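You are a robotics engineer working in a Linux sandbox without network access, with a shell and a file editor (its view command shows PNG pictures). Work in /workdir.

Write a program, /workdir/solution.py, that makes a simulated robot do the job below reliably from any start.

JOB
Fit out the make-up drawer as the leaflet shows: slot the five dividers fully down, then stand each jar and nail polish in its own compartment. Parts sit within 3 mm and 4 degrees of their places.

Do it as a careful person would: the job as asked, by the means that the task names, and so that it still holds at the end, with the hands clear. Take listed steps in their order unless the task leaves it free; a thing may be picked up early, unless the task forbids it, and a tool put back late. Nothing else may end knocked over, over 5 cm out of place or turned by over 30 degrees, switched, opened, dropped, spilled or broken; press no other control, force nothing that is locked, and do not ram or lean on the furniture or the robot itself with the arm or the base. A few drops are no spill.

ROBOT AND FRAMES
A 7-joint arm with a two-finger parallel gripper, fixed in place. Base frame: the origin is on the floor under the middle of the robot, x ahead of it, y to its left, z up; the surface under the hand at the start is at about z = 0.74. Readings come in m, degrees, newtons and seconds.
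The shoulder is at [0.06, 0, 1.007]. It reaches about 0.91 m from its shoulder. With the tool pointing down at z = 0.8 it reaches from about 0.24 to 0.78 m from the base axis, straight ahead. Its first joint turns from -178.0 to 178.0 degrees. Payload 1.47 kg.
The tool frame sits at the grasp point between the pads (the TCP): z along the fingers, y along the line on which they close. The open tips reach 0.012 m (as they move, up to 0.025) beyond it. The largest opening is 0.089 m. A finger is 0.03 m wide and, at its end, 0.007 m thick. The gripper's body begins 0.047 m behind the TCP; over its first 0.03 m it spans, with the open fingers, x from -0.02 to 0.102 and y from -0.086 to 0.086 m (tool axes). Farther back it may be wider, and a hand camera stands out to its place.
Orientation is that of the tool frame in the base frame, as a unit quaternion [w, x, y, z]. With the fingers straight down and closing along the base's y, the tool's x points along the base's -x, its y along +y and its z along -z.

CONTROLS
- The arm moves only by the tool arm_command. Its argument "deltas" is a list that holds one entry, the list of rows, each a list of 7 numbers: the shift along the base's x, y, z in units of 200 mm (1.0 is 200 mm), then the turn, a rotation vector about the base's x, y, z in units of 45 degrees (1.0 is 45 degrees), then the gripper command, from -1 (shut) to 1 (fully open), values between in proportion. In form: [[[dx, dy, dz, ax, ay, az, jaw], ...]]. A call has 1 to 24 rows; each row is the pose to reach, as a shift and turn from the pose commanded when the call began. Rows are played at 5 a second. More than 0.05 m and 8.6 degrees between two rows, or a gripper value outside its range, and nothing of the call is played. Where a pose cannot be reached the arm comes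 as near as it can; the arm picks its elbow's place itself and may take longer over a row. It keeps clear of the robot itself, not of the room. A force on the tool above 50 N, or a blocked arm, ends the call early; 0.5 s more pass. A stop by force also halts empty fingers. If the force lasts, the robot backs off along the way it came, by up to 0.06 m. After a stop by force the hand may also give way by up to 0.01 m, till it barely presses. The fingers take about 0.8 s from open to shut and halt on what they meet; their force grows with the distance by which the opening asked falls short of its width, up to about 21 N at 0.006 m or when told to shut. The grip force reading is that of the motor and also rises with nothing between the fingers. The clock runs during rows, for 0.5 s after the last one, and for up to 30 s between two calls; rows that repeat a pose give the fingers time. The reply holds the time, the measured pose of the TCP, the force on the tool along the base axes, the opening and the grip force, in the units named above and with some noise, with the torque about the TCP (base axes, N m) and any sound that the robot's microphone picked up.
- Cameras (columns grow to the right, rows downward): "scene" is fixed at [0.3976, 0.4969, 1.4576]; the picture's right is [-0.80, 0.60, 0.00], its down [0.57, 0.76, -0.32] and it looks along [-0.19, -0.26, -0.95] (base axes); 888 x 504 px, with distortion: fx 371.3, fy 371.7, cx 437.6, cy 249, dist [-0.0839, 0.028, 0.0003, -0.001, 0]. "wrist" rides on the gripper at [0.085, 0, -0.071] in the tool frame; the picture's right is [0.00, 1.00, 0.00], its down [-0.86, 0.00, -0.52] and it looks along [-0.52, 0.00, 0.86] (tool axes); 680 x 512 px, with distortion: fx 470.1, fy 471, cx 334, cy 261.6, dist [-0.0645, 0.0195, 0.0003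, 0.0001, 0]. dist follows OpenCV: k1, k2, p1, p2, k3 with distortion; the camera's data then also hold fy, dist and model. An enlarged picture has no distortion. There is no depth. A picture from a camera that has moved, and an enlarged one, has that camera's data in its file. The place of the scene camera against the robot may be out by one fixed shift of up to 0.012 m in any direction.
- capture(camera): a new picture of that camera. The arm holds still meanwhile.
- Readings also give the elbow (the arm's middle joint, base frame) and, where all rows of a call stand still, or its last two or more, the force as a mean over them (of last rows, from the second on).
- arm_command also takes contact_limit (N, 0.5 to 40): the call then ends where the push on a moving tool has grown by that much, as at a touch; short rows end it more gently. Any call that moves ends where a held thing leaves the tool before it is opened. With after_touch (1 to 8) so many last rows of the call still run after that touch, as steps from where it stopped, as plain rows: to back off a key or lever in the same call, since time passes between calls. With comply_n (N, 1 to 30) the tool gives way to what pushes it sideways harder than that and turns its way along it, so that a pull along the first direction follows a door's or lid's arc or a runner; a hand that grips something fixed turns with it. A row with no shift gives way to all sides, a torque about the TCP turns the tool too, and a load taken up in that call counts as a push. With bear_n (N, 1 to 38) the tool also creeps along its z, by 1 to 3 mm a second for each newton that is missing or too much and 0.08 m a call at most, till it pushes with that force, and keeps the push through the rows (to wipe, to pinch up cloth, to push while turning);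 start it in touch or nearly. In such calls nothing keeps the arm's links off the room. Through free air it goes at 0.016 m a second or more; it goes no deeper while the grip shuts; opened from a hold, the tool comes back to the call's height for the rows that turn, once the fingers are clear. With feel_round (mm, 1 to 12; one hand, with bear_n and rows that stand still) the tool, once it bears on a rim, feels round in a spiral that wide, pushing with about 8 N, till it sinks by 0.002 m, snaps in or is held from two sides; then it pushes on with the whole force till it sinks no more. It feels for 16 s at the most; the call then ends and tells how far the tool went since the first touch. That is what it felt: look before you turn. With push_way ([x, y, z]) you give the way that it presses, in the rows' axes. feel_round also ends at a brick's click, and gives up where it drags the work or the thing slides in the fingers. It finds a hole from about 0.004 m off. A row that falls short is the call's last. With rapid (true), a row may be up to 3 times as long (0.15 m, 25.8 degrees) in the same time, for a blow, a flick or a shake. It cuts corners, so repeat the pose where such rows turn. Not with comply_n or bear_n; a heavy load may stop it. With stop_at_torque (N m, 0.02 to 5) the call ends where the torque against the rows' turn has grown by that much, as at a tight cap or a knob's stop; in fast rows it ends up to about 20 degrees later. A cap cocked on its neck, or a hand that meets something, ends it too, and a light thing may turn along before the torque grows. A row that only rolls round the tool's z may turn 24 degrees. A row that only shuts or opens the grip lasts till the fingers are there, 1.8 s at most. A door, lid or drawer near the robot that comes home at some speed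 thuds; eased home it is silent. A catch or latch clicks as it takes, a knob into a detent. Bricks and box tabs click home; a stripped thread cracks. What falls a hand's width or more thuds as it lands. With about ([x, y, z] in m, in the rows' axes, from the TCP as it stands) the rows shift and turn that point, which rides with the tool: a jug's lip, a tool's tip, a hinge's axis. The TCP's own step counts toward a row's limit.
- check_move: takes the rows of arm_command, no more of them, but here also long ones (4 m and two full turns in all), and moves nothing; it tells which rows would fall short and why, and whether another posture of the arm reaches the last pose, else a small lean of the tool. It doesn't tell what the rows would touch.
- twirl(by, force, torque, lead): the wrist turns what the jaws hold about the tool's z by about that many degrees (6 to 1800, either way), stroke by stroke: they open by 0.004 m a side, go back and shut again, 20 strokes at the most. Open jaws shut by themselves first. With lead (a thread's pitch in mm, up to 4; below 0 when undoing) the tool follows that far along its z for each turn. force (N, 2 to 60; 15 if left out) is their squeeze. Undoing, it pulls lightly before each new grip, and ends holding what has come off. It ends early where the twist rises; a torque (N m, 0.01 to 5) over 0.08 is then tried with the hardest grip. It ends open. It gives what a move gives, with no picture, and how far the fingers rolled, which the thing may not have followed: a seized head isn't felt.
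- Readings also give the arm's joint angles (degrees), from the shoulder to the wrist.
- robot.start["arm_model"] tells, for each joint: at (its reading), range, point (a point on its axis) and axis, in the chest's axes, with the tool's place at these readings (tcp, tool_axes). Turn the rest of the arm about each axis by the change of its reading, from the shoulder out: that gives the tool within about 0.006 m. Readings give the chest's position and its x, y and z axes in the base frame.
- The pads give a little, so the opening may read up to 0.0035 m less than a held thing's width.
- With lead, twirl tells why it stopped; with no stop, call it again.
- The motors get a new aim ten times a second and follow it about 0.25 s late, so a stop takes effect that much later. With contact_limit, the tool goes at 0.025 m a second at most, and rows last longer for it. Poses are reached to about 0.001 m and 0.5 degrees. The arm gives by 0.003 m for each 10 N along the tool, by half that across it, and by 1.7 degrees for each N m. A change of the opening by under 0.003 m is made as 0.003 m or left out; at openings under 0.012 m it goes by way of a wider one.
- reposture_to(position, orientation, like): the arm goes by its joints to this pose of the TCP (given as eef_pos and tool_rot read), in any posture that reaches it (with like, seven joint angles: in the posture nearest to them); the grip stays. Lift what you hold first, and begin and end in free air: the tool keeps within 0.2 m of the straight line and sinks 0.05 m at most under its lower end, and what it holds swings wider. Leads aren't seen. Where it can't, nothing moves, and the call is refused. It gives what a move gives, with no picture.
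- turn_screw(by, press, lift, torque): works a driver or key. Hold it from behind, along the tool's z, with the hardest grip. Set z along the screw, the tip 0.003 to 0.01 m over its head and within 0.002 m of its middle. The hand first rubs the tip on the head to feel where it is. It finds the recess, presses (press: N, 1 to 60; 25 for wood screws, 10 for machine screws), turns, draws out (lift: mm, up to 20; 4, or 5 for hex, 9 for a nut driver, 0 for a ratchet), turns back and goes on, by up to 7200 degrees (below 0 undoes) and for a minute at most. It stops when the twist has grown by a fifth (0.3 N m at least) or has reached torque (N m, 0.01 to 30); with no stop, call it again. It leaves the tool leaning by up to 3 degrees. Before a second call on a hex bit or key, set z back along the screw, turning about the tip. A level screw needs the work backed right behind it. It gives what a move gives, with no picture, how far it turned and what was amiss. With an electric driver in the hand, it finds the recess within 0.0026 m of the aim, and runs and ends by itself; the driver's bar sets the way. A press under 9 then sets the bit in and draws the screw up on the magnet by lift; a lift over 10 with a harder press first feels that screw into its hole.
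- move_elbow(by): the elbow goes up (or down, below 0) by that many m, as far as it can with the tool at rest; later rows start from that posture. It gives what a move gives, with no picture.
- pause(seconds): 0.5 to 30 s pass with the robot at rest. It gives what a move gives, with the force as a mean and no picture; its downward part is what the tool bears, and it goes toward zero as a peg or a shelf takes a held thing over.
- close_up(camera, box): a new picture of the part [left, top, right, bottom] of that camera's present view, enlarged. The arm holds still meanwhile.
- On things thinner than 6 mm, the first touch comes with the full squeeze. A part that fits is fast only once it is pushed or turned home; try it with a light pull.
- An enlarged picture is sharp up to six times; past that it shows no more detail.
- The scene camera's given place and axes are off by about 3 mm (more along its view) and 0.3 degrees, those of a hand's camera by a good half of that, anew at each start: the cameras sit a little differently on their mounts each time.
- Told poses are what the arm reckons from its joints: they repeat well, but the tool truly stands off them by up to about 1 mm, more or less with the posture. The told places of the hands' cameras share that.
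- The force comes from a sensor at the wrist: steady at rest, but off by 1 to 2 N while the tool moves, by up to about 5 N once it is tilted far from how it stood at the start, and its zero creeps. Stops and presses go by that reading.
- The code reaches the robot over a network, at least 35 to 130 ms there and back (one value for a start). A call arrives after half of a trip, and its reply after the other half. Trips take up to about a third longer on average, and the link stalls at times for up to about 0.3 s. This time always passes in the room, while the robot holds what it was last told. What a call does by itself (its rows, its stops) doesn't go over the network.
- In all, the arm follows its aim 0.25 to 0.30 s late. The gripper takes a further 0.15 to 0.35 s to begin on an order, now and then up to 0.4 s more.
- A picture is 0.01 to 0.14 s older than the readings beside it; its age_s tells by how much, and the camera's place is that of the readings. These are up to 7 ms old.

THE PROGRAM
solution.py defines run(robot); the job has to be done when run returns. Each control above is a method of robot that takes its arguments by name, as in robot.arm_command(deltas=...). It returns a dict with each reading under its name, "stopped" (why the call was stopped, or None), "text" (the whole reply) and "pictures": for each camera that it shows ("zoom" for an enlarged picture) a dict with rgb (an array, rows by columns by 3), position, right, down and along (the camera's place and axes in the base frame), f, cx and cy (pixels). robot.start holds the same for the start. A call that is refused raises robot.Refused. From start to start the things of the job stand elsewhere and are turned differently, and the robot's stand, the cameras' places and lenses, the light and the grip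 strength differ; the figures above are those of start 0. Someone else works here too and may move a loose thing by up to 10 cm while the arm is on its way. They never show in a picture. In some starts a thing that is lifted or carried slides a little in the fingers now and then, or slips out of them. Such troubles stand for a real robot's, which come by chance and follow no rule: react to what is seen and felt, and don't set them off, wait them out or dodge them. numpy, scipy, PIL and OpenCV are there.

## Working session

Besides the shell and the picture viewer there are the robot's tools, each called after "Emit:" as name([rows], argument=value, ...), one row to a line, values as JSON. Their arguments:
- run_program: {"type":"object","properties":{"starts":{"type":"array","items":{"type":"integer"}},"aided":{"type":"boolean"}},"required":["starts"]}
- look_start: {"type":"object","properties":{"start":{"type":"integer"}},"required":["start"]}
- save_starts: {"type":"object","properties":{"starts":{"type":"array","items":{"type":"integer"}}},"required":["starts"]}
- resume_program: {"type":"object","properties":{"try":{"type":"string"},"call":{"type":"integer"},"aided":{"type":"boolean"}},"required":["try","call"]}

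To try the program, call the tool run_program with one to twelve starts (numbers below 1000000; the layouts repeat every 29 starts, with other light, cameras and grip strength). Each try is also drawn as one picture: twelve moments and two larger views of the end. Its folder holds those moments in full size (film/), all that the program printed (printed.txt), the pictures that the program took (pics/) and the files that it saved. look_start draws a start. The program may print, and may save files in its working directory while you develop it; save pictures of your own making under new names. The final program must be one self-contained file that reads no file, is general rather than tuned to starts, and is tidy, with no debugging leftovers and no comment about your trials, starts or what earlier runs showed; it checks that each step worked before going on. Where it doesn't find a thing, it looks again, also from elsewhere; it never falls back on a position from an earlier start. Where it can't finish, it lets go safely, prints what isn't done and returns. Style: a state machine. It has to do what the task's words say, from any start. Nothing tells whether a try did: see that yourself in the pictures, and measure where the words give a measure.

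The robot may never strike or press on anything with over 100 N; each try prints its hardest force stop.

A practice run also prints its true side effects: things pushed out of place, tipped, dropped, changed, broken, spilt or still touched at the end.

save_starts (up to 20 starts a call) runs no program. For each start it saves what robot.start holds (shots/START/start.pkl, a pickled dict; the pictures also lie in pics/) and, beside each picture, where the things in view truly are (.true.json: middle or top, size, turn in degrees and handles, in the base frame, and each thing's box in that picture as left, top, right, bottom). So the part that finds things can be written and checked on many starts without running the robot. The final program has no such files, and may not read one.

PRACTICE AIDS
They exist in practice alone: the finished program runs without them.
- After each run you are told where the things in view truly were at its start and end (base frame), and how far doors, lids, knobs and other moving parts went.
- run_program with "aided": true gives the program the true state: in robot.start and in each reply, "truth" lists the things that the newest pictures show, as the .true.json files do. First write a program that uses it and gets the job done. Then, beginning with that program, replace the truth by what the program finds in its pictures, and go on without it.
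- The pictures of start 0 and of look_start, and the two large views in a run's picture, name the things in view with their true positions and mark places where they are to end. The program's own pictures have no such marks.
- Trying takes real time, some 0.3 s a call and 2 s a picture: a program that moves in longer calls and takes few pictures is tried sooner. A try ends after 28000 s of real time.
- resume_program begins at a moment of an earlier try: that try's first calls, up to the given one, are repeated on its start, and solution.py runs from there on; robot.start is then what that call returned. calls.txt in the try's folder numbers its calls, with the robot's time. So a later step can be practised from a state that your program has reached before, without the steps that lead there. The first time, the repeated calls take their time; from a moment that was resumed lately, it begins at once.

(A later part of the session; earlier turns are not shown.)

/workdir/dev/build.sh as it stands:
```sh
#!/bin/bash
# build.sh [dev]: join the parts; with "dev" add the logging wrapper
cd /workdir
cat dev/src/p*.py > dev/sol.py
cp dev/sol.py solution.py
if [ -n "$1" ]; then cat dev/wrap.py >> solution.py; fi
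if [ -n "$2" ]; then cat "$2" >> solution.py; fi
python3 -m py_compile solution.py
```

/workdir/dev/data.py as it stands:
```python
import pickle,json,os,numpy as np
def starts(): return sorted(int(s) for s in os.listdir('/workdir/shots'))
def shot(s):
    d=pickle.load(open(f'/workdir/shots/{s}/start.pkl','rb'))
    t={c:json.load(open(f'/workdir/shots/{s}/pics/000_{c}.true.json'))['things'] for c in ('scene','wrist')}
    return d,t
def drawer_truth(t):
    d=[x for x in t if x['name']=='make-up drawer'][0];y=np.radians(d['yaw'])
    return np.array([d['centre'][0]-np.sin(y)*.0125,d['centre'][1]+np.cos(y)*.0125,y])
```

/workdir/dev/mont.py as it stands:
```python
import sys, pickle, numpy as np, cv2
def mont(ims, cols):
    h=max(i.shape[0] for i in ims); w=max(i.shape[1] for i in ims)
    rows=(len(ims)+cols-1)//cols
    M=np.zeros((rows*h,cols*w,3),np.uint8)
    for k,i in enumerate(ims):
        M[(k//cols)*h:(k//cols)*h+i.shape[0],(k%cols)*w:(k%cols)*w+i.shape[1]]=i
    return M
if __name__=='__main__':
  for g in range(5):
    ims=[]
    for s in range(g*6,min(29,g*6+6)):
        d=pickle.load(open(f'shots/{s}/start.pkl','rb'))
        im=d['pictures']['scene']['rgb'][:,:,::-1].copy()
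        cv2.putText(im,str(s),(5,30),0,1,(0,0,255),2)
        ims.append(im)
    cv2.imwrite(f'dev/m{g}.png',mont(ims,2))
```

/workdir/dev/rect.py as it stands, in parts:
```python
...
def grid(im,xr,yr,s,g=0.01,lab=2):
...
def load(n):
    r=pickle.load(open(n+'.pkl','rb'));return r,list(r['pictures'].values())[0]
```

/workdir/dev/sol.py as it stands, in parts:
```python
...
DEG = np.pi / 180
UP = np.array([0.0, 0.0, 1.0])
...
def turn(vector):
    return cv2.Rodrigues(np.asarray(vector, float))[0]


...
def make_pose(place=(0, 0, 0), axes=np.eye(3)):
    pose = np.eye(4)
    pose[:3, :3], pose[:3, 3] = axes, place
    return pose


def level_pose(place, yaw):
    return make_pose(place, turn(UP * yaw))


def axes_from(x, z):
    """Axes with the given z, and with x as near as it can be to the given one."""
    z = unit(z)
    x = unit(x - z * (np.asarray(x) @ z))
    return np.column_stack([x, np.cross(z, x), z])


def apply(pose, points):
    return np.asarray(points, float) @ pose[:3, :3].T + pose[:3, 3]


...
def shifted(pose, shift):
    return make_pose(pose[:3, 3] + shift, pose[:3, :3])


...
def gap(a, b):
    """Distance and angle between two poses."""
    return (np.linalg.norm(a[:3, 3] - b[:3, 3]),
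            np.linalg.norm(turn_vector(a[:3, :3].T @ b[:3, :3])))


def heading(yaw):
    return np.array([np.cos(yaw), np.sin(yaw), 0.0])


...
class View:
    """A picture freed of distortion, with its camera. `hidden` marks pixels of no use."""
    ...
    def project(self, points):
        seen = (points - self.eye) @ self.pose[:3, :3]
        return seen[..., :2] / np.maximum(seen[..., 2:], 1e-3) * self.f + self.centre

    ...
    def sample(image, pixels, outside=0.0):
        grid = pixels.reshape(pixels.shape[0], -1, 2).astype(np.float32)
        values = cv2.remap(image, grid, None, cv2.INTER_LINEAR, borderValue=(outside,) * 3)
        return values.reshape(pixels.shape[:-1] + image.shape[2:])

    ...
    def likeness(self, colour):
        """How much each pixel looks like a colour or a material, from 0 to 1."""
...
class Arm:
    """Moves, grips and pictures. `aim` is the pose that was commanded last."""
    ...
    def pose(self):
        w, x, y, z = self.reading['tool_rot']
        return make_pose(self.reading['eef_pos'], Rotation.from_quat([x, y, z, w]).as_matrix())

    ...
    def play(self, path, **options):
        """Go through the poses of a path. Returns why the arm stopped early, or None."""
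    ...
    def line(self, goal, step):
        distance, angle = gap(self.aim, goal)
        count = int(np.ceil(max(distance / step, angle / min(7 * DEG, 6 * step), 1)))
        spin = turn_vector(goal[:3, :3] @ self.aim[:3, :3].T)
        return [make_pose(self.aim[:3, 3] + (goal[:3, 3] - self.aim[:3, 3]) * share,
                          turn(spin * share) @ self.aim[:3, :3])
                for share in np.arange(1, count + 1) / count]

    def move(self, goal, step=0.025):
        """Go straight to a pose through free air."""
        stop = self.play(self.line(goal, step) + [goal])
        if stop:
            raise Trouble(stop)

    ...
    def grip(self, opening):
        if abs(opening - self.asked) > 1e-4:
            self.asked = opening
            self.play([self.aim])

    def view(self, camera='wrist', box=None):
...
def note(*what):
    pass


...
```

View /workdir/dev/m0.png

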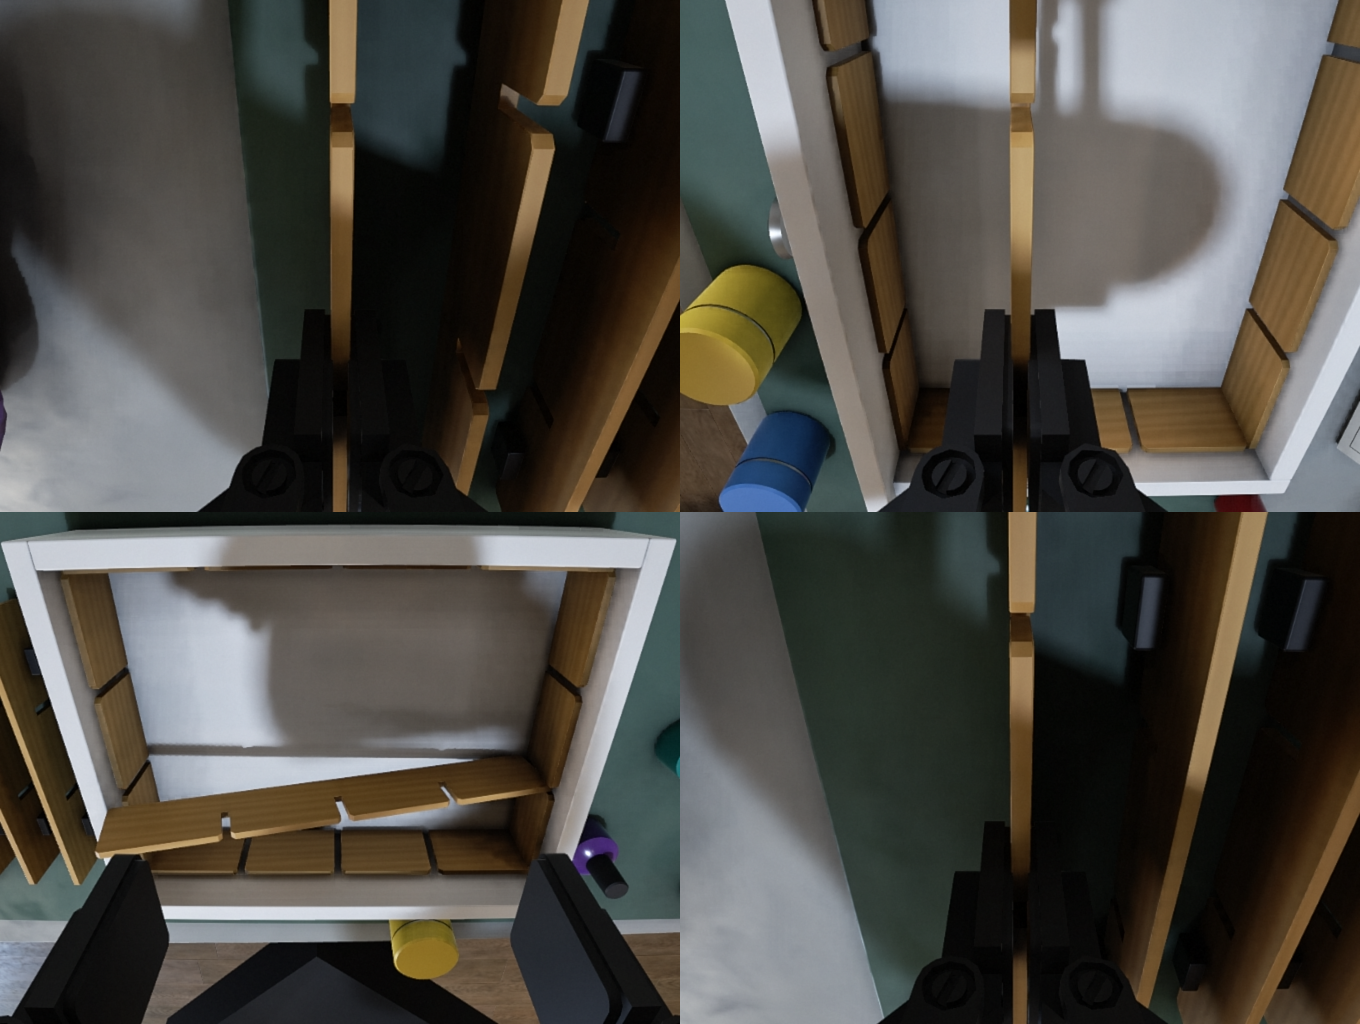

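```bash
cd /workdir; cat > dev/x1.py <<'E'


def _run(robot):
    arm = Arm(robot)
    seat = make_pose((0.3378, 0.3566, 0.7996), axes_from(heading(133.88 * DEG), -UP))
    arm.aim = shifted(seat, UP * 0.09) if gap(arm.pose, shifted(seat, UP * 0.09))[0] < 0.002 else arm.pose
    ex = seat[:3, 0]
    def rd(tag):
        R = seat[:3, :3]
        r = arm.reading
        note(tag, 'pos', ((arm.pose[:3, 3] - seat[:3, 3]) @ R * 1e3).round(1), 'F', (np.array(r['force']) @ R).round(2), 'T', (np.array(r['torque']) @ R).round(3), r['stopped'] or '')
    def go(x, h, tag=''):
        p = shifted(seat, ex * x / 1e3 + UP * h / 1e3)
        arm.play(arm.line(p, 0.003) + [p] * 3)
        rd('%s x=%.1f h=%.1f' % (tag, x, h))
    go(0, 70); go(0, 70)
    for h in (65, 63, 62, 61, 60, 59):
        go(0, h)
    for x in (-0.5, -1, -1.5, -2, -2.5, -3, -3.5):
        go(x, 59)
    go(-1.6, 59)
    for h in (55, 50, 46, 44, 42, 40, 35, 25, 15, 5, 2, 1, 0, -1, -2, -3):
        go(-1.6, h)
    arm.view()
    arm.grip(0.014)
    arm.move(shifted(arm.aim, UP * 0.06))
    arm.view()
E
cat > dev/xb.sh <<'E'
#!/bin/bash
cd /workdir; dev/build.sh dev $1
E
chmod +x dev/xb.sh; dev/build.sh dev dev/x1.py; python3 - <<'E'
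import pickle
s,c=pickle.load(open('/workdir/runs/010_start16/calls.pkl','rb'))
print(c[25][2]['text']); print(c[26][2].keys())
E
```

```text
clock: 48.3
eef_pos: [0.3372, 0.3564, 0.8896]
tool_rot: [-0.001, 0.391, 0.92, 0.0]
force: [0.6, 0.3, 0.1]
torque: [-0.04, 0.09, -0.01]
gripper_width: 0.004
finger_force: 25.9
joint angles: [47.3, 2.3, 4.8, 127.8, -0.1, 50.1, -81.9]
elbow: [0.1, 0.05, 1.2979]
joints allow a turn about the tool's z of: [250.0, -90.0]
chest position: [-0.0001, 0.0001, 1.0068]
chest axes: [[1.0, 0.0, 0.0], [0.0, 1.0, 0.0], [0.0, 0.0, 1.0]]
dict_keys(['stopped', 'text', 'taken', 'truth', 'pictures'])
```

Emit:
resume_program(try="010_start16", call=26, aided=true)

```text
start 16: the program ran to its end; ended at 105 s after 36 calls; force stops 0; side effects: none; picture: runs/011_start16/film.png
truly, at the start (base frame, m): make-up drawer middle [0.352, 0.37, 0.788], turned -46.0 degrees; long divider middle [0.12, 0.598, 0.769], turned 44.0 degrees; long divider middle [0.144, 0.573, 0.769], turned 44.0 degrees; short divider middle [0.167, 0.549, 0.769], turned 44.0 degrees; short divider middle [0.191, 0.524, 0.769], turned 44.0 degrees; short divider middle [0.214, 0.5, 0.769], turned 44.0 degrees; pink jar middle [0.468, 0.043, 0.777], turned 167.0 degrees; blue jar middle [0.353, 0.119, 0.777], turned 158.0 degrees; yellow jar middle [0.279, 0.207, 0.777], turned -117.0 degrees; red nail polish middle [0.642, 0.289, 0.779], turned -70.0 degrees; purple nail polish middle [0.417, 0.173, 0.779], turned 136.0 degrees; teal nail polish middle [0.51, 0.192, 0.779], turned -51.0 degrees; green work board middle [0.345, 0.363, 0.751], turned -46.0 degrees; drawer leaflet middle [0.562, 0.588, 0.873], turned -44.0 degrees
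truly, at the end (base frame, m): make-up drawer middle [0.352, 0.37, 0.788], turned -46.0 degrees; long divider middle [0.338, 0.356, 0.775], turned 134.0 degrees; long divider middle [0.144, 0.573, 0.769], turned 44.0 degrees; short divider middle [0.167, 0.549, 0.769], turned 44.0 degrees; short divider middle [0.191, 0.524, 0.769], turned 44.0 degrees; short divider middle [0.214, 0.5, 0.769], turned 44.0 degrees; pink jar middle [0.468, 0.043, 0.777], turned 167.0 degrees; blue jar middle [0.353, 0.119, 0.777], turned 158.0 degrees; yellow jar middle [0.279, 0.207, 0.777], turned -117.0 degrees; red nail polish middle [0.642, 0.289, 0.779], turned -70.0 degrees; purple nail polish middle [0.417, 0.172, 0.779], turned 136.0 degrees; green work board middle [0.345, 0.363, 0.751], turned -46.0 degrees; drawer leaflet middle [0.562, 0.588, 0.873], turned -44.0 degrees
```

```bash
cd /workdir; cat runs/011_start16/log.txt
```

```text
[1]  x=0.0 h=70.0 pos [ -0.1  -0.8 -69.9] F [-0.49  0.36  0.1 ] T [ 0.058  0.07  -0.01 ] 
[2]  x=0.0 h=70.0 pos [ -0.1  -0.6 -70. ] F [-0.28  0.29  0.1 ] T [ 0.057  0.041 -0.01 ] 
[3]  x=0.0 h=65.0 pos [ -0.2  -0.6 -65.4] F [-0.14  0.29  0.5 ] T [0.05  0.006 0.   ] 
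[4]  x=0.0 h=63.0 pos [ -0.1  -0.5 -63.2] F [-0.7  0.3  0.3] T [0.044 0.084 0.   ] 
[5]  x=0.0 h=62.0 pos [  0.1  -0.6 -62.2] F [-0.42  0.43  0.2 ] T [ 0.072  0.055 -0.01 ] 
[6]  x=0.0 h=61.0 pos [ -0.1  -0.3 -61.4] F [-0.91  0.37 -0.2 ] T [0.037 0.091 0.01 ] 
[7]  x=0.0 h=60.0 pos [ -0.3  -0.4 -60.6] F [-1.48  0.38 -1.3 ] T [0.047 0.211 0.   ] 
[8]  x=0.0 h=59.0 pos [ -0.5  -0.5 -59.9] F [-1.48  0.24 -2.  ] T [ 0.055  0.261 -0.01 ] 
[9]  x=-0.5 h=59.0 pos [ -0.5  -0.5 -59.9] F [-1.69  0.32 -1.6 ] T [ 0.068  0.218 -0.01 ] 
[10]  x=-1.0 h=59.0 pos [ -1.1  -0.2 -59.1] F [-0.27  0.43  0.4 ] T [ 0.057  0.041 -0.01 ] 
[11]  x=-1.5 h=59.0 pos [ -1.6  -1.1 -59.1] F [0.01 0.42 0.3 ] T [ 0.07  -0.016  0.   ] 
[12]  x=-2.0 h=59.0 pos [ -1.8  -0.5 -59.1] F [ 1.84 -0.04  0.1 ] T [0.037 0.077 0.02 ] 
[13]  x=-2.5 h=59.0 pos [ -1.8  -0.5 -59.1] F [ 2.33 -0.12  0.  ] T [0.016 0.07  0.01 ] 
[14]  x=-3.0 h=59.0 pos [ -1.9  -0.7 -59.2] F [ 3.33  0.15 -0.1 ] T [ 0.031  0.141 -0.01 ] 
[15]  x=-3.5 h=59.0 pos [ -1.9  -0.7 -59.2] F [3.19 0.29 0.1 ] T [ 0.038  0.148 -0.01 ] 
[16]  x=-1.6 h=59.0 pos [ -1.9  -0.7 -59. ] F [0.64 0.2  0.5 ] T [ 0.015  0.056 -0.02 ] 
[17]  x=-1.6 h=55.0 pos [ -1.9  -0.7 -55. ] F [-0.43 -0.13  0.4 ] T [-0.013  0.071  0.   ] 
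[18]  x=-1.6 h=50.0 pos [ -1.9  -0.6 -50.2] F [-0.57  0.01  0.3 ] T [ 0.016  0.085 -0.01 ] 
[19]  x=-1.6 h=46.0 pos [ -1.8  -0.2 -46. ] F [-0.21  0.22  0.4 ] T [ 0.05   0.049 -0.01 ] 
[20]  x=-1.6 h=44.0 pos [ -1.8  -1.2 -44. ] F [-0.14  0.29  0.4 ] T [0.058 0.055 0.01 ] 
[21]  x=-1.6 h=42.0 pos [ -1.8  -0.5 -42.5] F [-0.25  1.7  -1.3 ] T [-0.009 -0.092  0.02 ] 
[22]  x=-1.6 h=40.0 pos [ -1.9  -0.2 -40.4] F [0.04 2.12 0.1 ] T [-0.042  0.043  0.01 ] 
[23]  x=-1.6 h=35.0 pos [ -2.   -0.1 -36.4] F [ 0.83  2.6  -1.  ] T [-0.034  0.064  0.03 ] 
[24]  x=-1.6 h=25.0 pos [ -1.6  -0.2 -26.2] F [ 1.54  2.73 -1.2 ] T [-0.022 -0.021  0.02 ] 
[25]  x=-1.6 h=15.0 pos [ -1.8  -0.4 -15.9] F [ 2.1   2.58 -1.7 ] T [ 0.007 -0.021  0.02 ] 
[26]  x=-1.6 h=5.0 pos [-1.8 -0.1 -5.8] F [ 2.11  2.86 -1.4 ] T [-0.021  0.007  0.02 ] 
[27]  x=-1.6 h=2.0 pos [-2.1 -0.  -3.3] F [ 1.75  2.65 -1.4 ] T [-0.048  0.065  0.01 ] 
[28]  x=-1.6 h=1.0 pos [-1.8 -0.2 -1.6] F [ 1.97  2.86 -1.2 ] T [-0.048  0.079  0.01 ] 
[29]  x=-1.6 h=0.0 pos [-1.8 -0.2 -1.3] F [ 2.03  2.65 -1.8 ] T [-0.049  0.036  0.02 ] 
[30]  x=-1.6 h=-1.0 pos [-1.8 -0.1 -0.8] F [ 1.81  2.3  -3.2 ] T [0.002 0.085 0.01 ] 
[31]  x=-1.6 h=-2.0 pos [-1.9 -0.  -0.7] F [ 0.7 -0.3 -5.5] T [0.03  0.098 0.01 ] 
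[32]  x=-1.6 h=-3.0 pos [-1.8 -0.1 -0.7] F [ 0.52  1.33 -6.5 ] T [ 0.012 -0.128  0.01 ] 
[36] cpu 0.2017
```

```bash
cd /workdir; ls runs/005_start16/*.pkl runs/006_start2/*.pkl; cat dev/rect.py | head -30; python3 - <<'E'
import sys,pickle,cv2; sys.path.insert(0,'dev')
from mont import mont
import glob
ims=[]
for f in ['runs/005_start16/yel_z.pkl','runs/005_start16/red_z.pkl','runs/006_start2/red_z.pkl','runs/006_start2/items.pkl']:
    try:
        d=pickle.load(open(f,'rb'))
        print(f,type(d),d.keys() if isinstance(d,dict) else len(d))
    except Exception as e: print(f,e)
E
```

```text
runs/005_start16/d_front.pkl
runs/005_start16/d_front_a.pkl
runs/005_start16/d_left.pkl
runs/005_start16/d_left_a.pkl
runs/005_start16/d_right.pkl
runs/005_start16/d_right_a.pkl
runs/005_start16/d_top.pkl
runs/005_start16/d_top2.pkl
runs/005_start16/d_top2_a.pkl
runs/005_start16/d_top2_b.pkl
runs/005_start16/h_face_-1.pkl
runs/005_start16/h_face_-1_w.pkl
runs/005_start16/h_face_0.2.pkl
runs/005_start16/h_face_0.2_w.pkl
runs/005_start16/h_face_1.pkl
runs/005_start16/h_face_1_w.pkl
runs/005_start16/h_face_1z.pkl
runs/005_start16/h_side_-1.pkl
runs/005_start16/h_side_-1_w.pkl
runs/005_start16/h_side_0.2.pkl
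runs/005_start16/h_side_0.2_w.pkl
runs/005_start16/h_side_1.pkl
runs/005_start16/h_side_1_w.pkl
runs/005_start16/h_side_1z.pkl
runs/005_start16/i_top.pkl
runs/005_start16/r_side.pkl
runs/005_start16/r_side2.pkl
runs/005_start16/r_side2_a.pkl
runs/005_start16/r_side2_b.pkl
runs/005_start16/r_side_a.pkl
runs/005_start16/r_top.pkl
runs/006_start2/h_side_-0.9.pkl
runs/006_start2/h_side_-0.9_p.pkl
runs/006_start2/h_side_0.1.pkl
runs/006_start2/h_side_0.1_p.pkl
runs/006_start2/h_side_1.pkl
runs/006_start2/h_side_1_p.pkl
runs/006_start2/items.pkl
runs/006_start2/leaf.pkl
runs/006_start2/red.pkl
runs/006_start2/red2.pkl
runs/006_start2/red2_z.pkl
runs/006_start2/red_z.pkl
runs/006_start2/top.pkl
runs/006_start2/yel.pkl
runs/006_start2/yel2.pkl
runs/006_start2/yel2_z.pkl
runs/006_start2/yel_z.pkl
import sys,pickle,cv2,numpy as np
sys.path.insert(0,'/workdir/dev')
from lib0 import *
from mont import mont
def rect(pic,O,ex,ey,xr,yr,s):
    xs=np.arange(xr[0],xr[1],s);ys=np.arange(yr[0],yr[1],s)
    X,Y=np.meshgrid(xs,ys)
    P=O+X.reshape(-1,1)*ex+Y.reshape(-1,1)*ey
    uv=proj(pic,P).reshape(X.shape+(2,)).astype(np.float32)
    return cv2.remap(pic['rgb'][:,:,::-1].copy(),uv[...,0],uv[...,1],cv2.INTER_CUBIC)
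def grid(im,xr,yr,s,g=0.01,lab=2):
    im=im.copy()
    for k in range(int(np.ceil(xr[0]/g)),int(xr[1]/g)+1):
        x=int(round((k*g-xr[0])/s));o=im.copy();cv2.line(o,(x,0),(x,9999),(0,0,255) if k==0 else (0,255,255),1);im=cv2.addWeighted(o,.3,im,.7,0)
        if k%lab==0:cv2.putText(im,str(int(round(k*g*1000))),(x+1,10),0,.35,(0,0,255),1)
    for k in range(int(np.ceil(yr[0]/g)),int(yr[1]/g)+1):
        y=int(round((k*g-yr[0])/s));o=im.copy();cv2.line(o,(0,y),(9999,y),(0,0,255) if k==0 else (0,255,255),1);im=cv2.addWeighted(o,.3,im,.7,0)
        if k%lab==0:cv2.putText(im,str(int(round(k*g*1000))),(1,y-1),0,.35,(0,0,255),1)
    return im
def load(n):
    r=pickle.load(open(n+'.pkl','rb'));return r,list(r['pictures'].values())[0]
runs/005_start16/yel_z.pkl [Errno 2] No such file or directory: 'runs/005_start16/yel_z.pkl'
runs/005_start16/red_z.pkl [Errno 2] No such file or directory: 'runs/005_start16/red_z.pkl'
runs/006_start2/red_z.pkl <class 'dict'> dict_keys(['stopped', 'text', '2.99 times; it has an f, cx and cy of its own', 'truth', 'pictures'])
runs/006_start2/items.pkl <class 'dict'> dict_keys(['stopped', 'text', 'taken', 'truth', 'pictures'])
```

```bash
cd /workdir; python3 - <<'E'
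import sys,pickle,cv2; sys.path.insert(0,'dev')
from mont import mont
ims=[]
for f in ['yel','red2','red_z','red2_z']:
    d=pickle.load(open('runs/006_start2/%s.pkl'%f,'rb'))
    p=list(d['pictures'].values())[0]
    ims.append(p['rgb'][:,:,::-1]); print(f,p['rgb'].shape,p['position'],p['along'],p['f'],[ (t['name'],t['centre'],t['size']) for t in d['truth'] if 'red' in t['name'] or 'yellow' in t['name']])
cv2.imwrite('dev/m0.png',mont(ims,2))
E
```

```text
yel (512, 680, 3) [0.6177 0.1134 0.9329] [-0.55    0.5511 -0.6275] 470.1 [('yellow jar', [0.481, 0.252, 0.777], [0.049, 0.049, 0.056]), ('red nail polish', [0.472, 0.355, 0.779], [0.036, 0.036, 0.061])]
red2 (512, 680, 3) [0.4715 0.3549 1.0284] [-0.0012 -0.0025 -1.    ] 470.1 [('yellow jar', [0.481, 0.252, 0.777], [0.049, 0.049, 0.056]), ('red nail polish', [0.472, 0.355, 0.779], [0.036, 0.036, 0.061])]
red_z (513, 680, 3) [0.6094 0.2172 0.9348] [-0.5512  0.5475 -0.6296] 1405.1 [('yellow jar', [0.481, 0.252, 0.777], [0.049, 0.049, 0.056]), ('red nail polish', [0.472, 0.355, 0.779], [0.036, 0.036, 0.061])]
red2_z (513, 680, 3) [0.4718 0.3548 1.0285] [-0.0022 -0.0022 -1.    ] 1399.9 [('yellow jar', [0.481, 0.252, 0.777], [0.049, 0.049, 0.056]), ('red nail polish', [0.472, 0.355, 0.779], [0.036, 0.036, 0.061])]
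```

View /workdir/dev/m0.png

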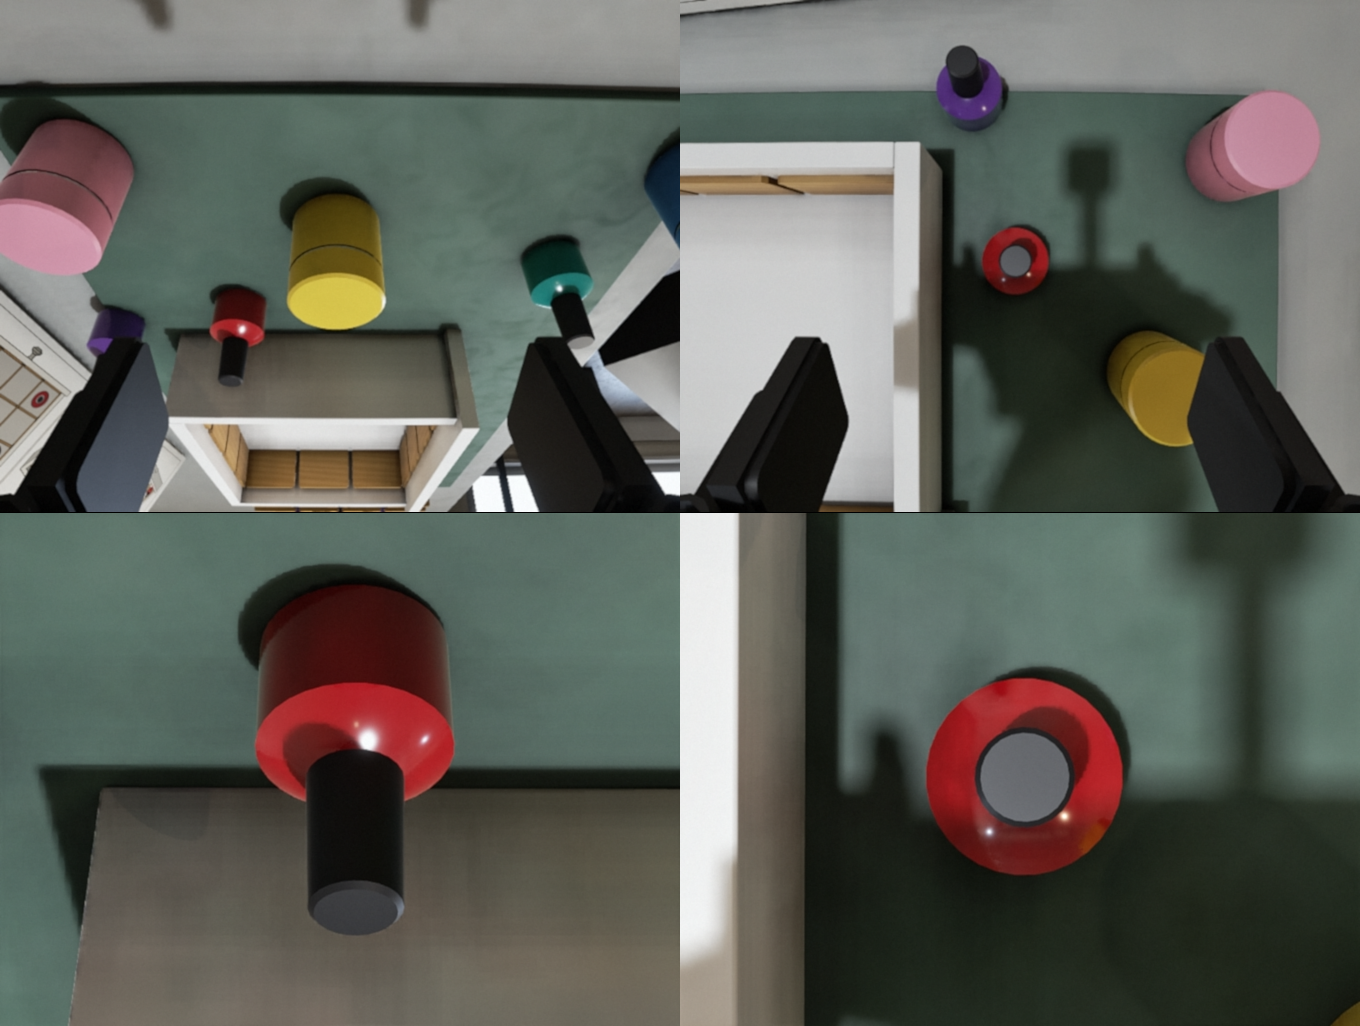

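```bash
cd /workdir; ls runs/004_start1/*.pkl; python3 - <<'E'
import sys,pickle,cv2; sys.path.insert(0,'dev')
from mont import mont
ims=[]
for f in ['006_start2/leaf','004_start1/leaf']:
    d=pickle.load(open('runs/%s.pkl'%f,'rb'))
    p=list(d['pictures'].values())[0]
    ims.append(p['rgb'][:,:,::-1]); print(f,p['rgb'].shape,p['position'],p['along'],p['f'],[ t for t in d['truth'] if 'leaflet' in t['name'] ])
for n in ('004','014'):
    ims.append(cv2.imread('runs/010_start16/pics/%s_wrist.png'%n))
cv2.imwrite('dev/m0.png',mont(ims,2))
E
```

```text
runs/004_start1/items.pkl
runs/004_start1/leaf.pkl
runs/004_start1/leaf2.pkl
runs/004_start1/near.pkl
runs/004_start1/nearz1.pkl
runs/004_start1/nearz2.pkl
runs/004_start1/over.pkl
runs/004_start1/rack.pkl
runs/004_start1/rack2.pkl
runs/004_start1/scene2.pkl
006_start2/leaf (512, 680, 3) [0.3211 0.4717 1.1929] [ 0.3412  0.3393 -0.8766] 470.1 [{'name': 'drawer leaflet', 'centre': [0.515, 0.671, 0.873], 'size': [0.42, 0.193, 0.265], 'yaw': -40.0, 'tilt': 0, 'foot_top_z': [0.74, 1.005]}]
004_start1/leaf (505, 888, 3) [0.0532 0.5031 1.4578] [ 0.2684  0.2587 -0.9279] 1105.4 []
```

View /workdir/dev/m0.png

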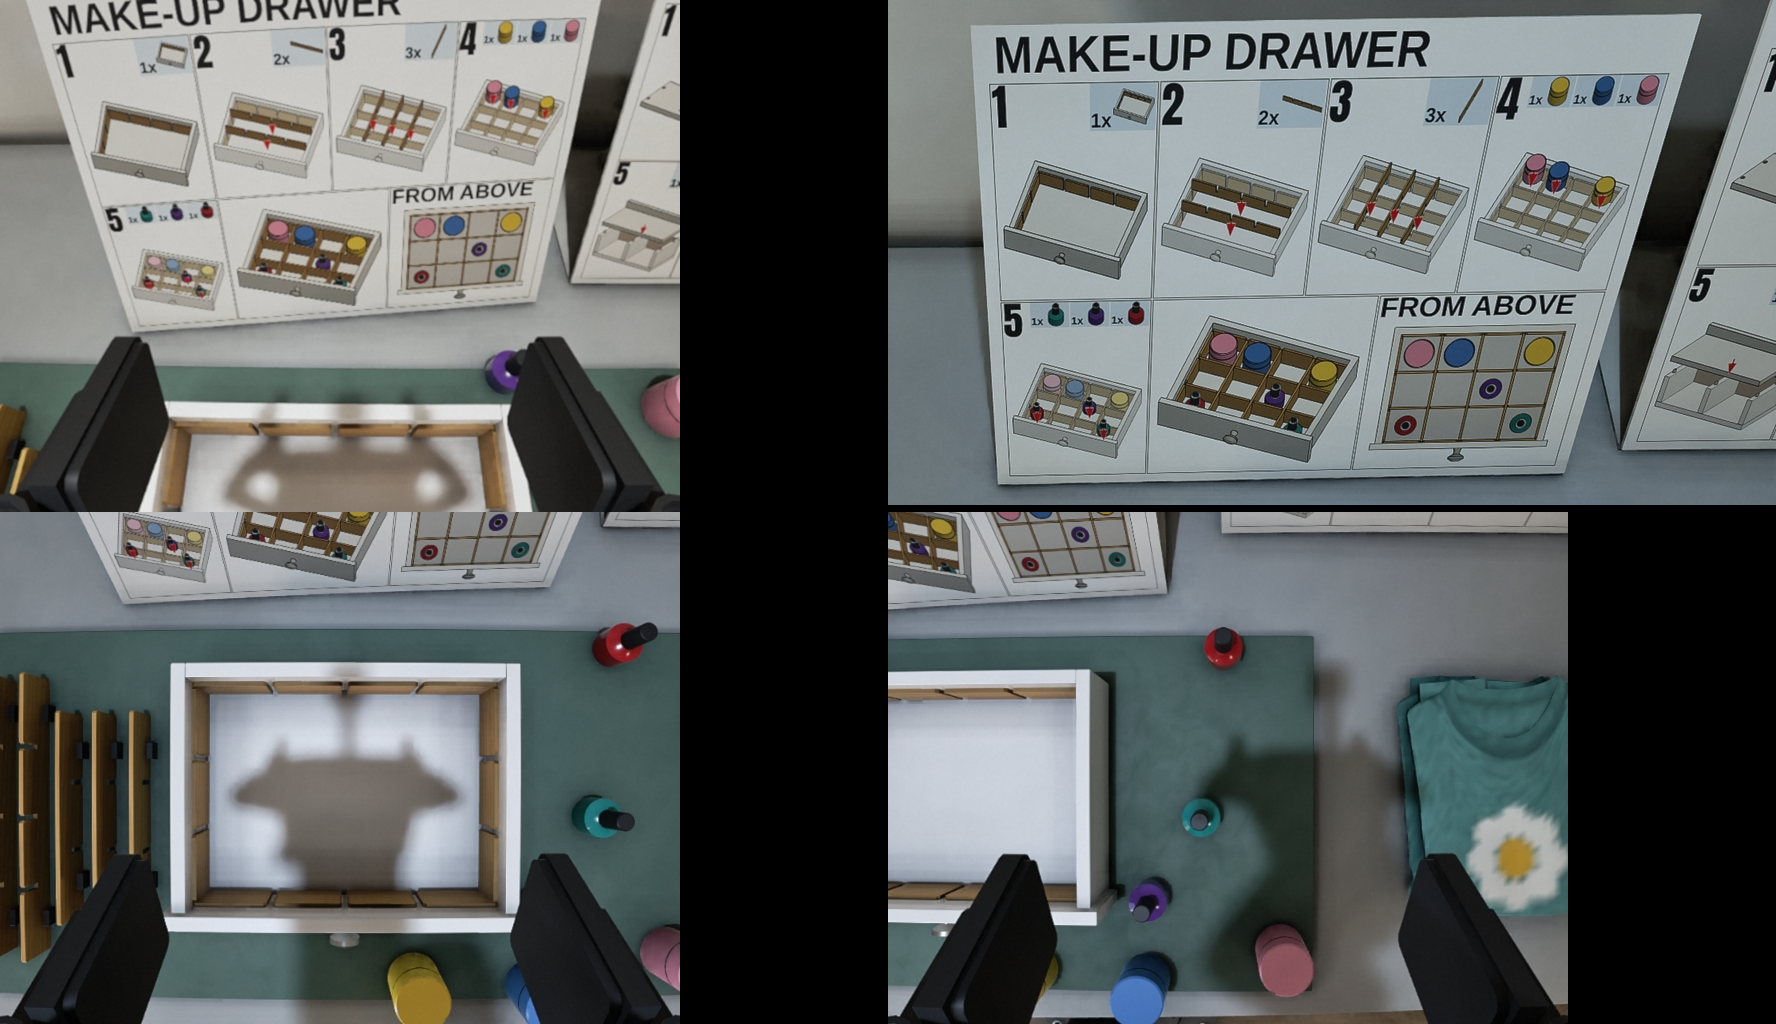

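```bash
cd /workdir; cat > dev/t2.py <<'E'
import sys,pickle,cv2; sys.path.insert(0,'dev')
from sol import *
from rect import rect,grid
d=pickle.load(open('runs/004_start1/leaf.pkl','rb'))
p=list(d['pictures'].values())[0]
v=View(p)
# corners of the card in this picture (with border)
px=np.array([(997-888,484),(1563-888,472),(1700-888,14),(972-888,25)],float)+20
def misses(x):
    pose=level_pose((x[0],x[1],x[4]),x[2])@make_pose((0,0,0),turn((np.pi/2-x[3],0,0)))
    P=apply(pose,[(-.21,0,0),(.21,0,0),(.21,.297,0),(-.21,.297,0)])
    return (v.project(P)-px).ravel()
r=least_squares(misses,[.4,.6,-.8,.47,.74]); print(r.x,r.x[2:4]/DEG,r.fun.round(1))
x=r.x
pose=level_pose((x[0],x[1],x[4]),x[2])@make_pose((0,0,0),turn((np.pi/2-x[3],0,0)))
s=.0004
X,Y=np.meshgrid(np.arange(-.22,.22,s),np.arange(-.31,.01,s))
im=v.sample(v.rgb,v.project(apply(pose,np.stack([X,-Y,0*X],-1))))[:,:,::-1].astype(np.uint8)
g=im.mean(2)
col=g[int(.14/s):int(.16/s)].mean(0); 
from scipy.signal import find_peaks
print('v top',(X[0][find_peaks(-col,prominence=12)[0]]*1e3).round(1))
col=g[int(.29/s):int(.298/s)].mean(0); print('v bot',(X[0][find_peaks(-col,prominence=12)[0]]*1e3).round(1))
row=g[:,int(.118/s):int(.121/s)].mean(1); print('h',(-Y[:,0][find_peaks(-row,prominence=12)[0]]*1e3).round(1))
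vv=View({**p}); 
for c in ('pink','blue','yellow','purple','red','teal'):
    m=v.sample(v.likeness(c),v.project(apply(pose,np.stack([X,-Y,0*X],-1))))>.5
    m&=(X>.06)&(Y>-.12)
    print(c,(X[m].mean()*1e3).round(1),(-Y[m].mean()*1e3).round(1),m.sum()*.16)
cv2.imwrite('dev/m0.png',grid(im,(-.22,.22),(-.31,.01),s,.02,1))
E
python3 dev/t2.py; python3 - <<'E'
import sys; sys.path.insert(0,'/workdir/dev')
from data import *
for s in range(0,29,4):
    st,tr=shot(s)
    print(s,[(t['name'],t['centre'],t['yaw'],t['size']) for t in tr['scene'] if 'leaf' in t['name'] or 'board' in t['name']])
print(set(t['name'] for s in starts() for t in shot(s)[1]['scene']))
E
```

```text
[ 0.45620359  0.67841374 -0.78356406  0.54130916  0.74514182] [-44.89491353  31.01473049] [ 0.2 -2.2  3.1 -0.2 -0.8  1.1 -1.8  0.7]
v top [-210.8 -200.8 -122.  -101.2 -100.   -57.6  -21.6   -0.4    0.8   79.2
  100.4  101.6  180.   200.8]
v bot [-210.8 -200.8 -123.6 -101.6 -100.4   16.4   49.2   50.8  123.2  199.6]
h [273.2 266.4 136.8 134.8  71.2   5.2  -2.4]
pink 84.1 86.6 374.72
blue 111.7 94.3 318.88
yellow 166.9 94.5 318.56
purple 139.0 67.5 110.08
red 83.8 40.4 86.08
teal 166.4 40.6 100.96000000000001
0 [('green work board', [0.207, 0.502, 0.751], -47.0, [0.7, 0.36, 0.023])]
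4 [('green work board', [0.337, 0.429, 0.751], -43.0, [0.7, 0.36, 0.023])]
8 [('green work board', [0.5, 0.3, 0.751], -90.0, [0.7, 0.36, 0.023])]
12 [('green work board', [0.347, 0.37, 0.751], -46.0, [0.7, 0.36, 0.023])]
16 [('green work board', [0.345, 0.363, 0.751], -46.0, [0.7, 0.36, 0.023]), ('drawer leaflet', [0.562, 0.588, 0.873], -44.0, [0.42, 0.193, 0.265])]
20 [('green work board', [0.276, 0.422, 0.751], -46.0, [0.7, 0.36, 0.023]), ('drawer leaflet', [0.533, 0.653, 0.873], -40.0, [0.42, 0.193, 0.265])]
24 [('green work board', [0.247, 0.46, 0.751], -45.0, [0.7, 0.36, 0.023])]
28 [('green work board', [0.23, 0.479, 0.751], -46.0, [0.7, 0.36, 0.023])]
{'long divider', 'pink jar', 'teal nail polish', 'purple nail polish', 'blue jar', 'folded teal t-shirt', 'red nail polish', 'drawer leaflet', 'yellow jar', 'green work board', 'make-up drawer', 'chest leaflet', 'purple t-shirt', 'short divider'}
```

View /workdir/dev/m0.png

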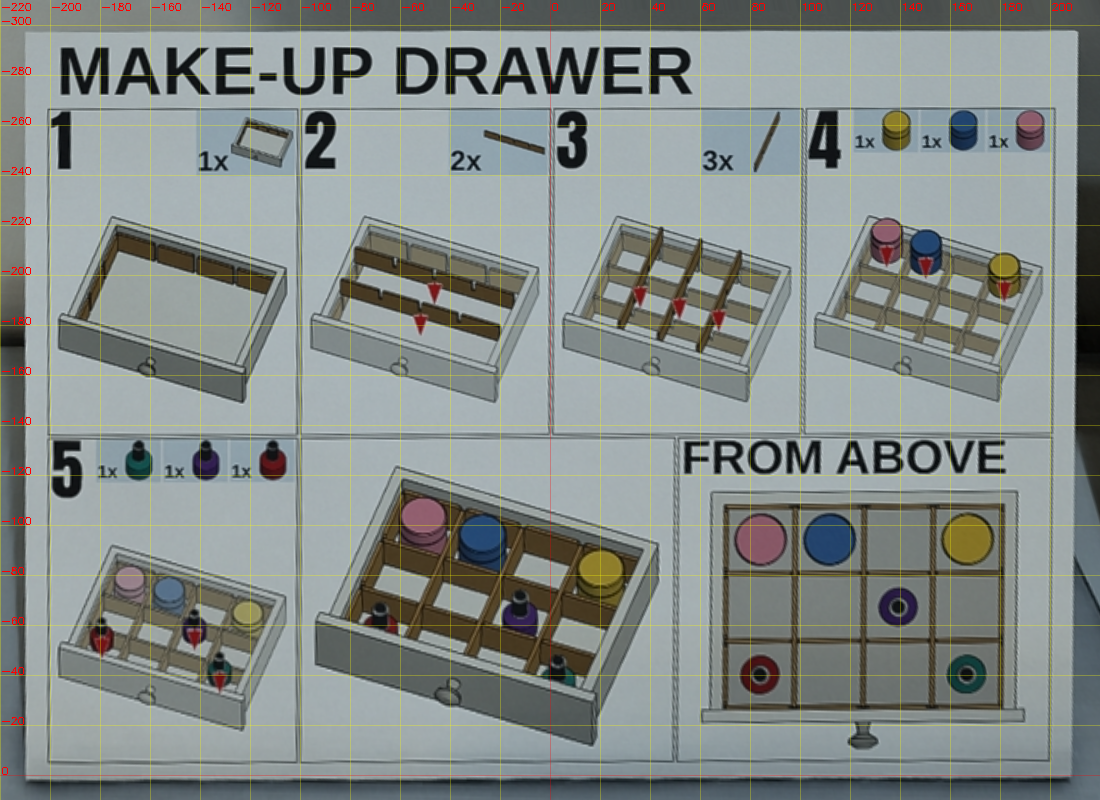

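```bash
cd /workdir; python3 - <<'E'
import sys; sys.path.insert(0,'/workdir/dev')
from data import *
import numpy as np
seen={}
for s in starts():
    st,tr=shot(s)
    for cam in tr:
        for t in tr[cam]:
            seen.setdefault(s%29,{})[t['name']]=t
for l in sorted(seen):
    T=seen[l]; b=T['green work board']; a=np.radians(b['yaw']); c=np.array(b['centre'][:2])
    if np.array([-np.sin(a),np.cos(a)])@c<0: a+=np.pi
    R=np.array([[np.cos(a),np.sin(a)],[-np.sin(a),np.cos(a)]])
    out=[]
    for n in ('drawer leaflet','chest leaflet','folded teal t-shirt','purple t-shirt'):
        if n in T:
            uv=R@(np.array(T[n]['centre'][:2])-c)
            out.append('%s(%d,%d,y%d %s)'%(n[:6],uv[0]*1e3,uv[1]*1e3,T[n]['yaw']-b['yaw'],'' if l>3 else T[n]['size']))
    print(l,'r=%.2f'%np.linalg.norm(c),' '.join(out))
E
```

```text
0 r=0.54 drawer(-24,331,y10 [0.42, 0.193, 0.265])
1 r=0.58 
2 r=0.52 drawer(-4,329,y5 [0.42, 0.193, 0.265])
3 r=0.51 drawer(-4,359,y-2 [0.42, 0.193, 0.265])
4 r=0.55 
5 r=0.52 drawer(24,331,y-1 ) folded(527,-16,y0 )
6 r=0.55 Traceback (most recent call last):
  File "<stdin>", line 11, in <module>
KeyError: 'green work board'
```

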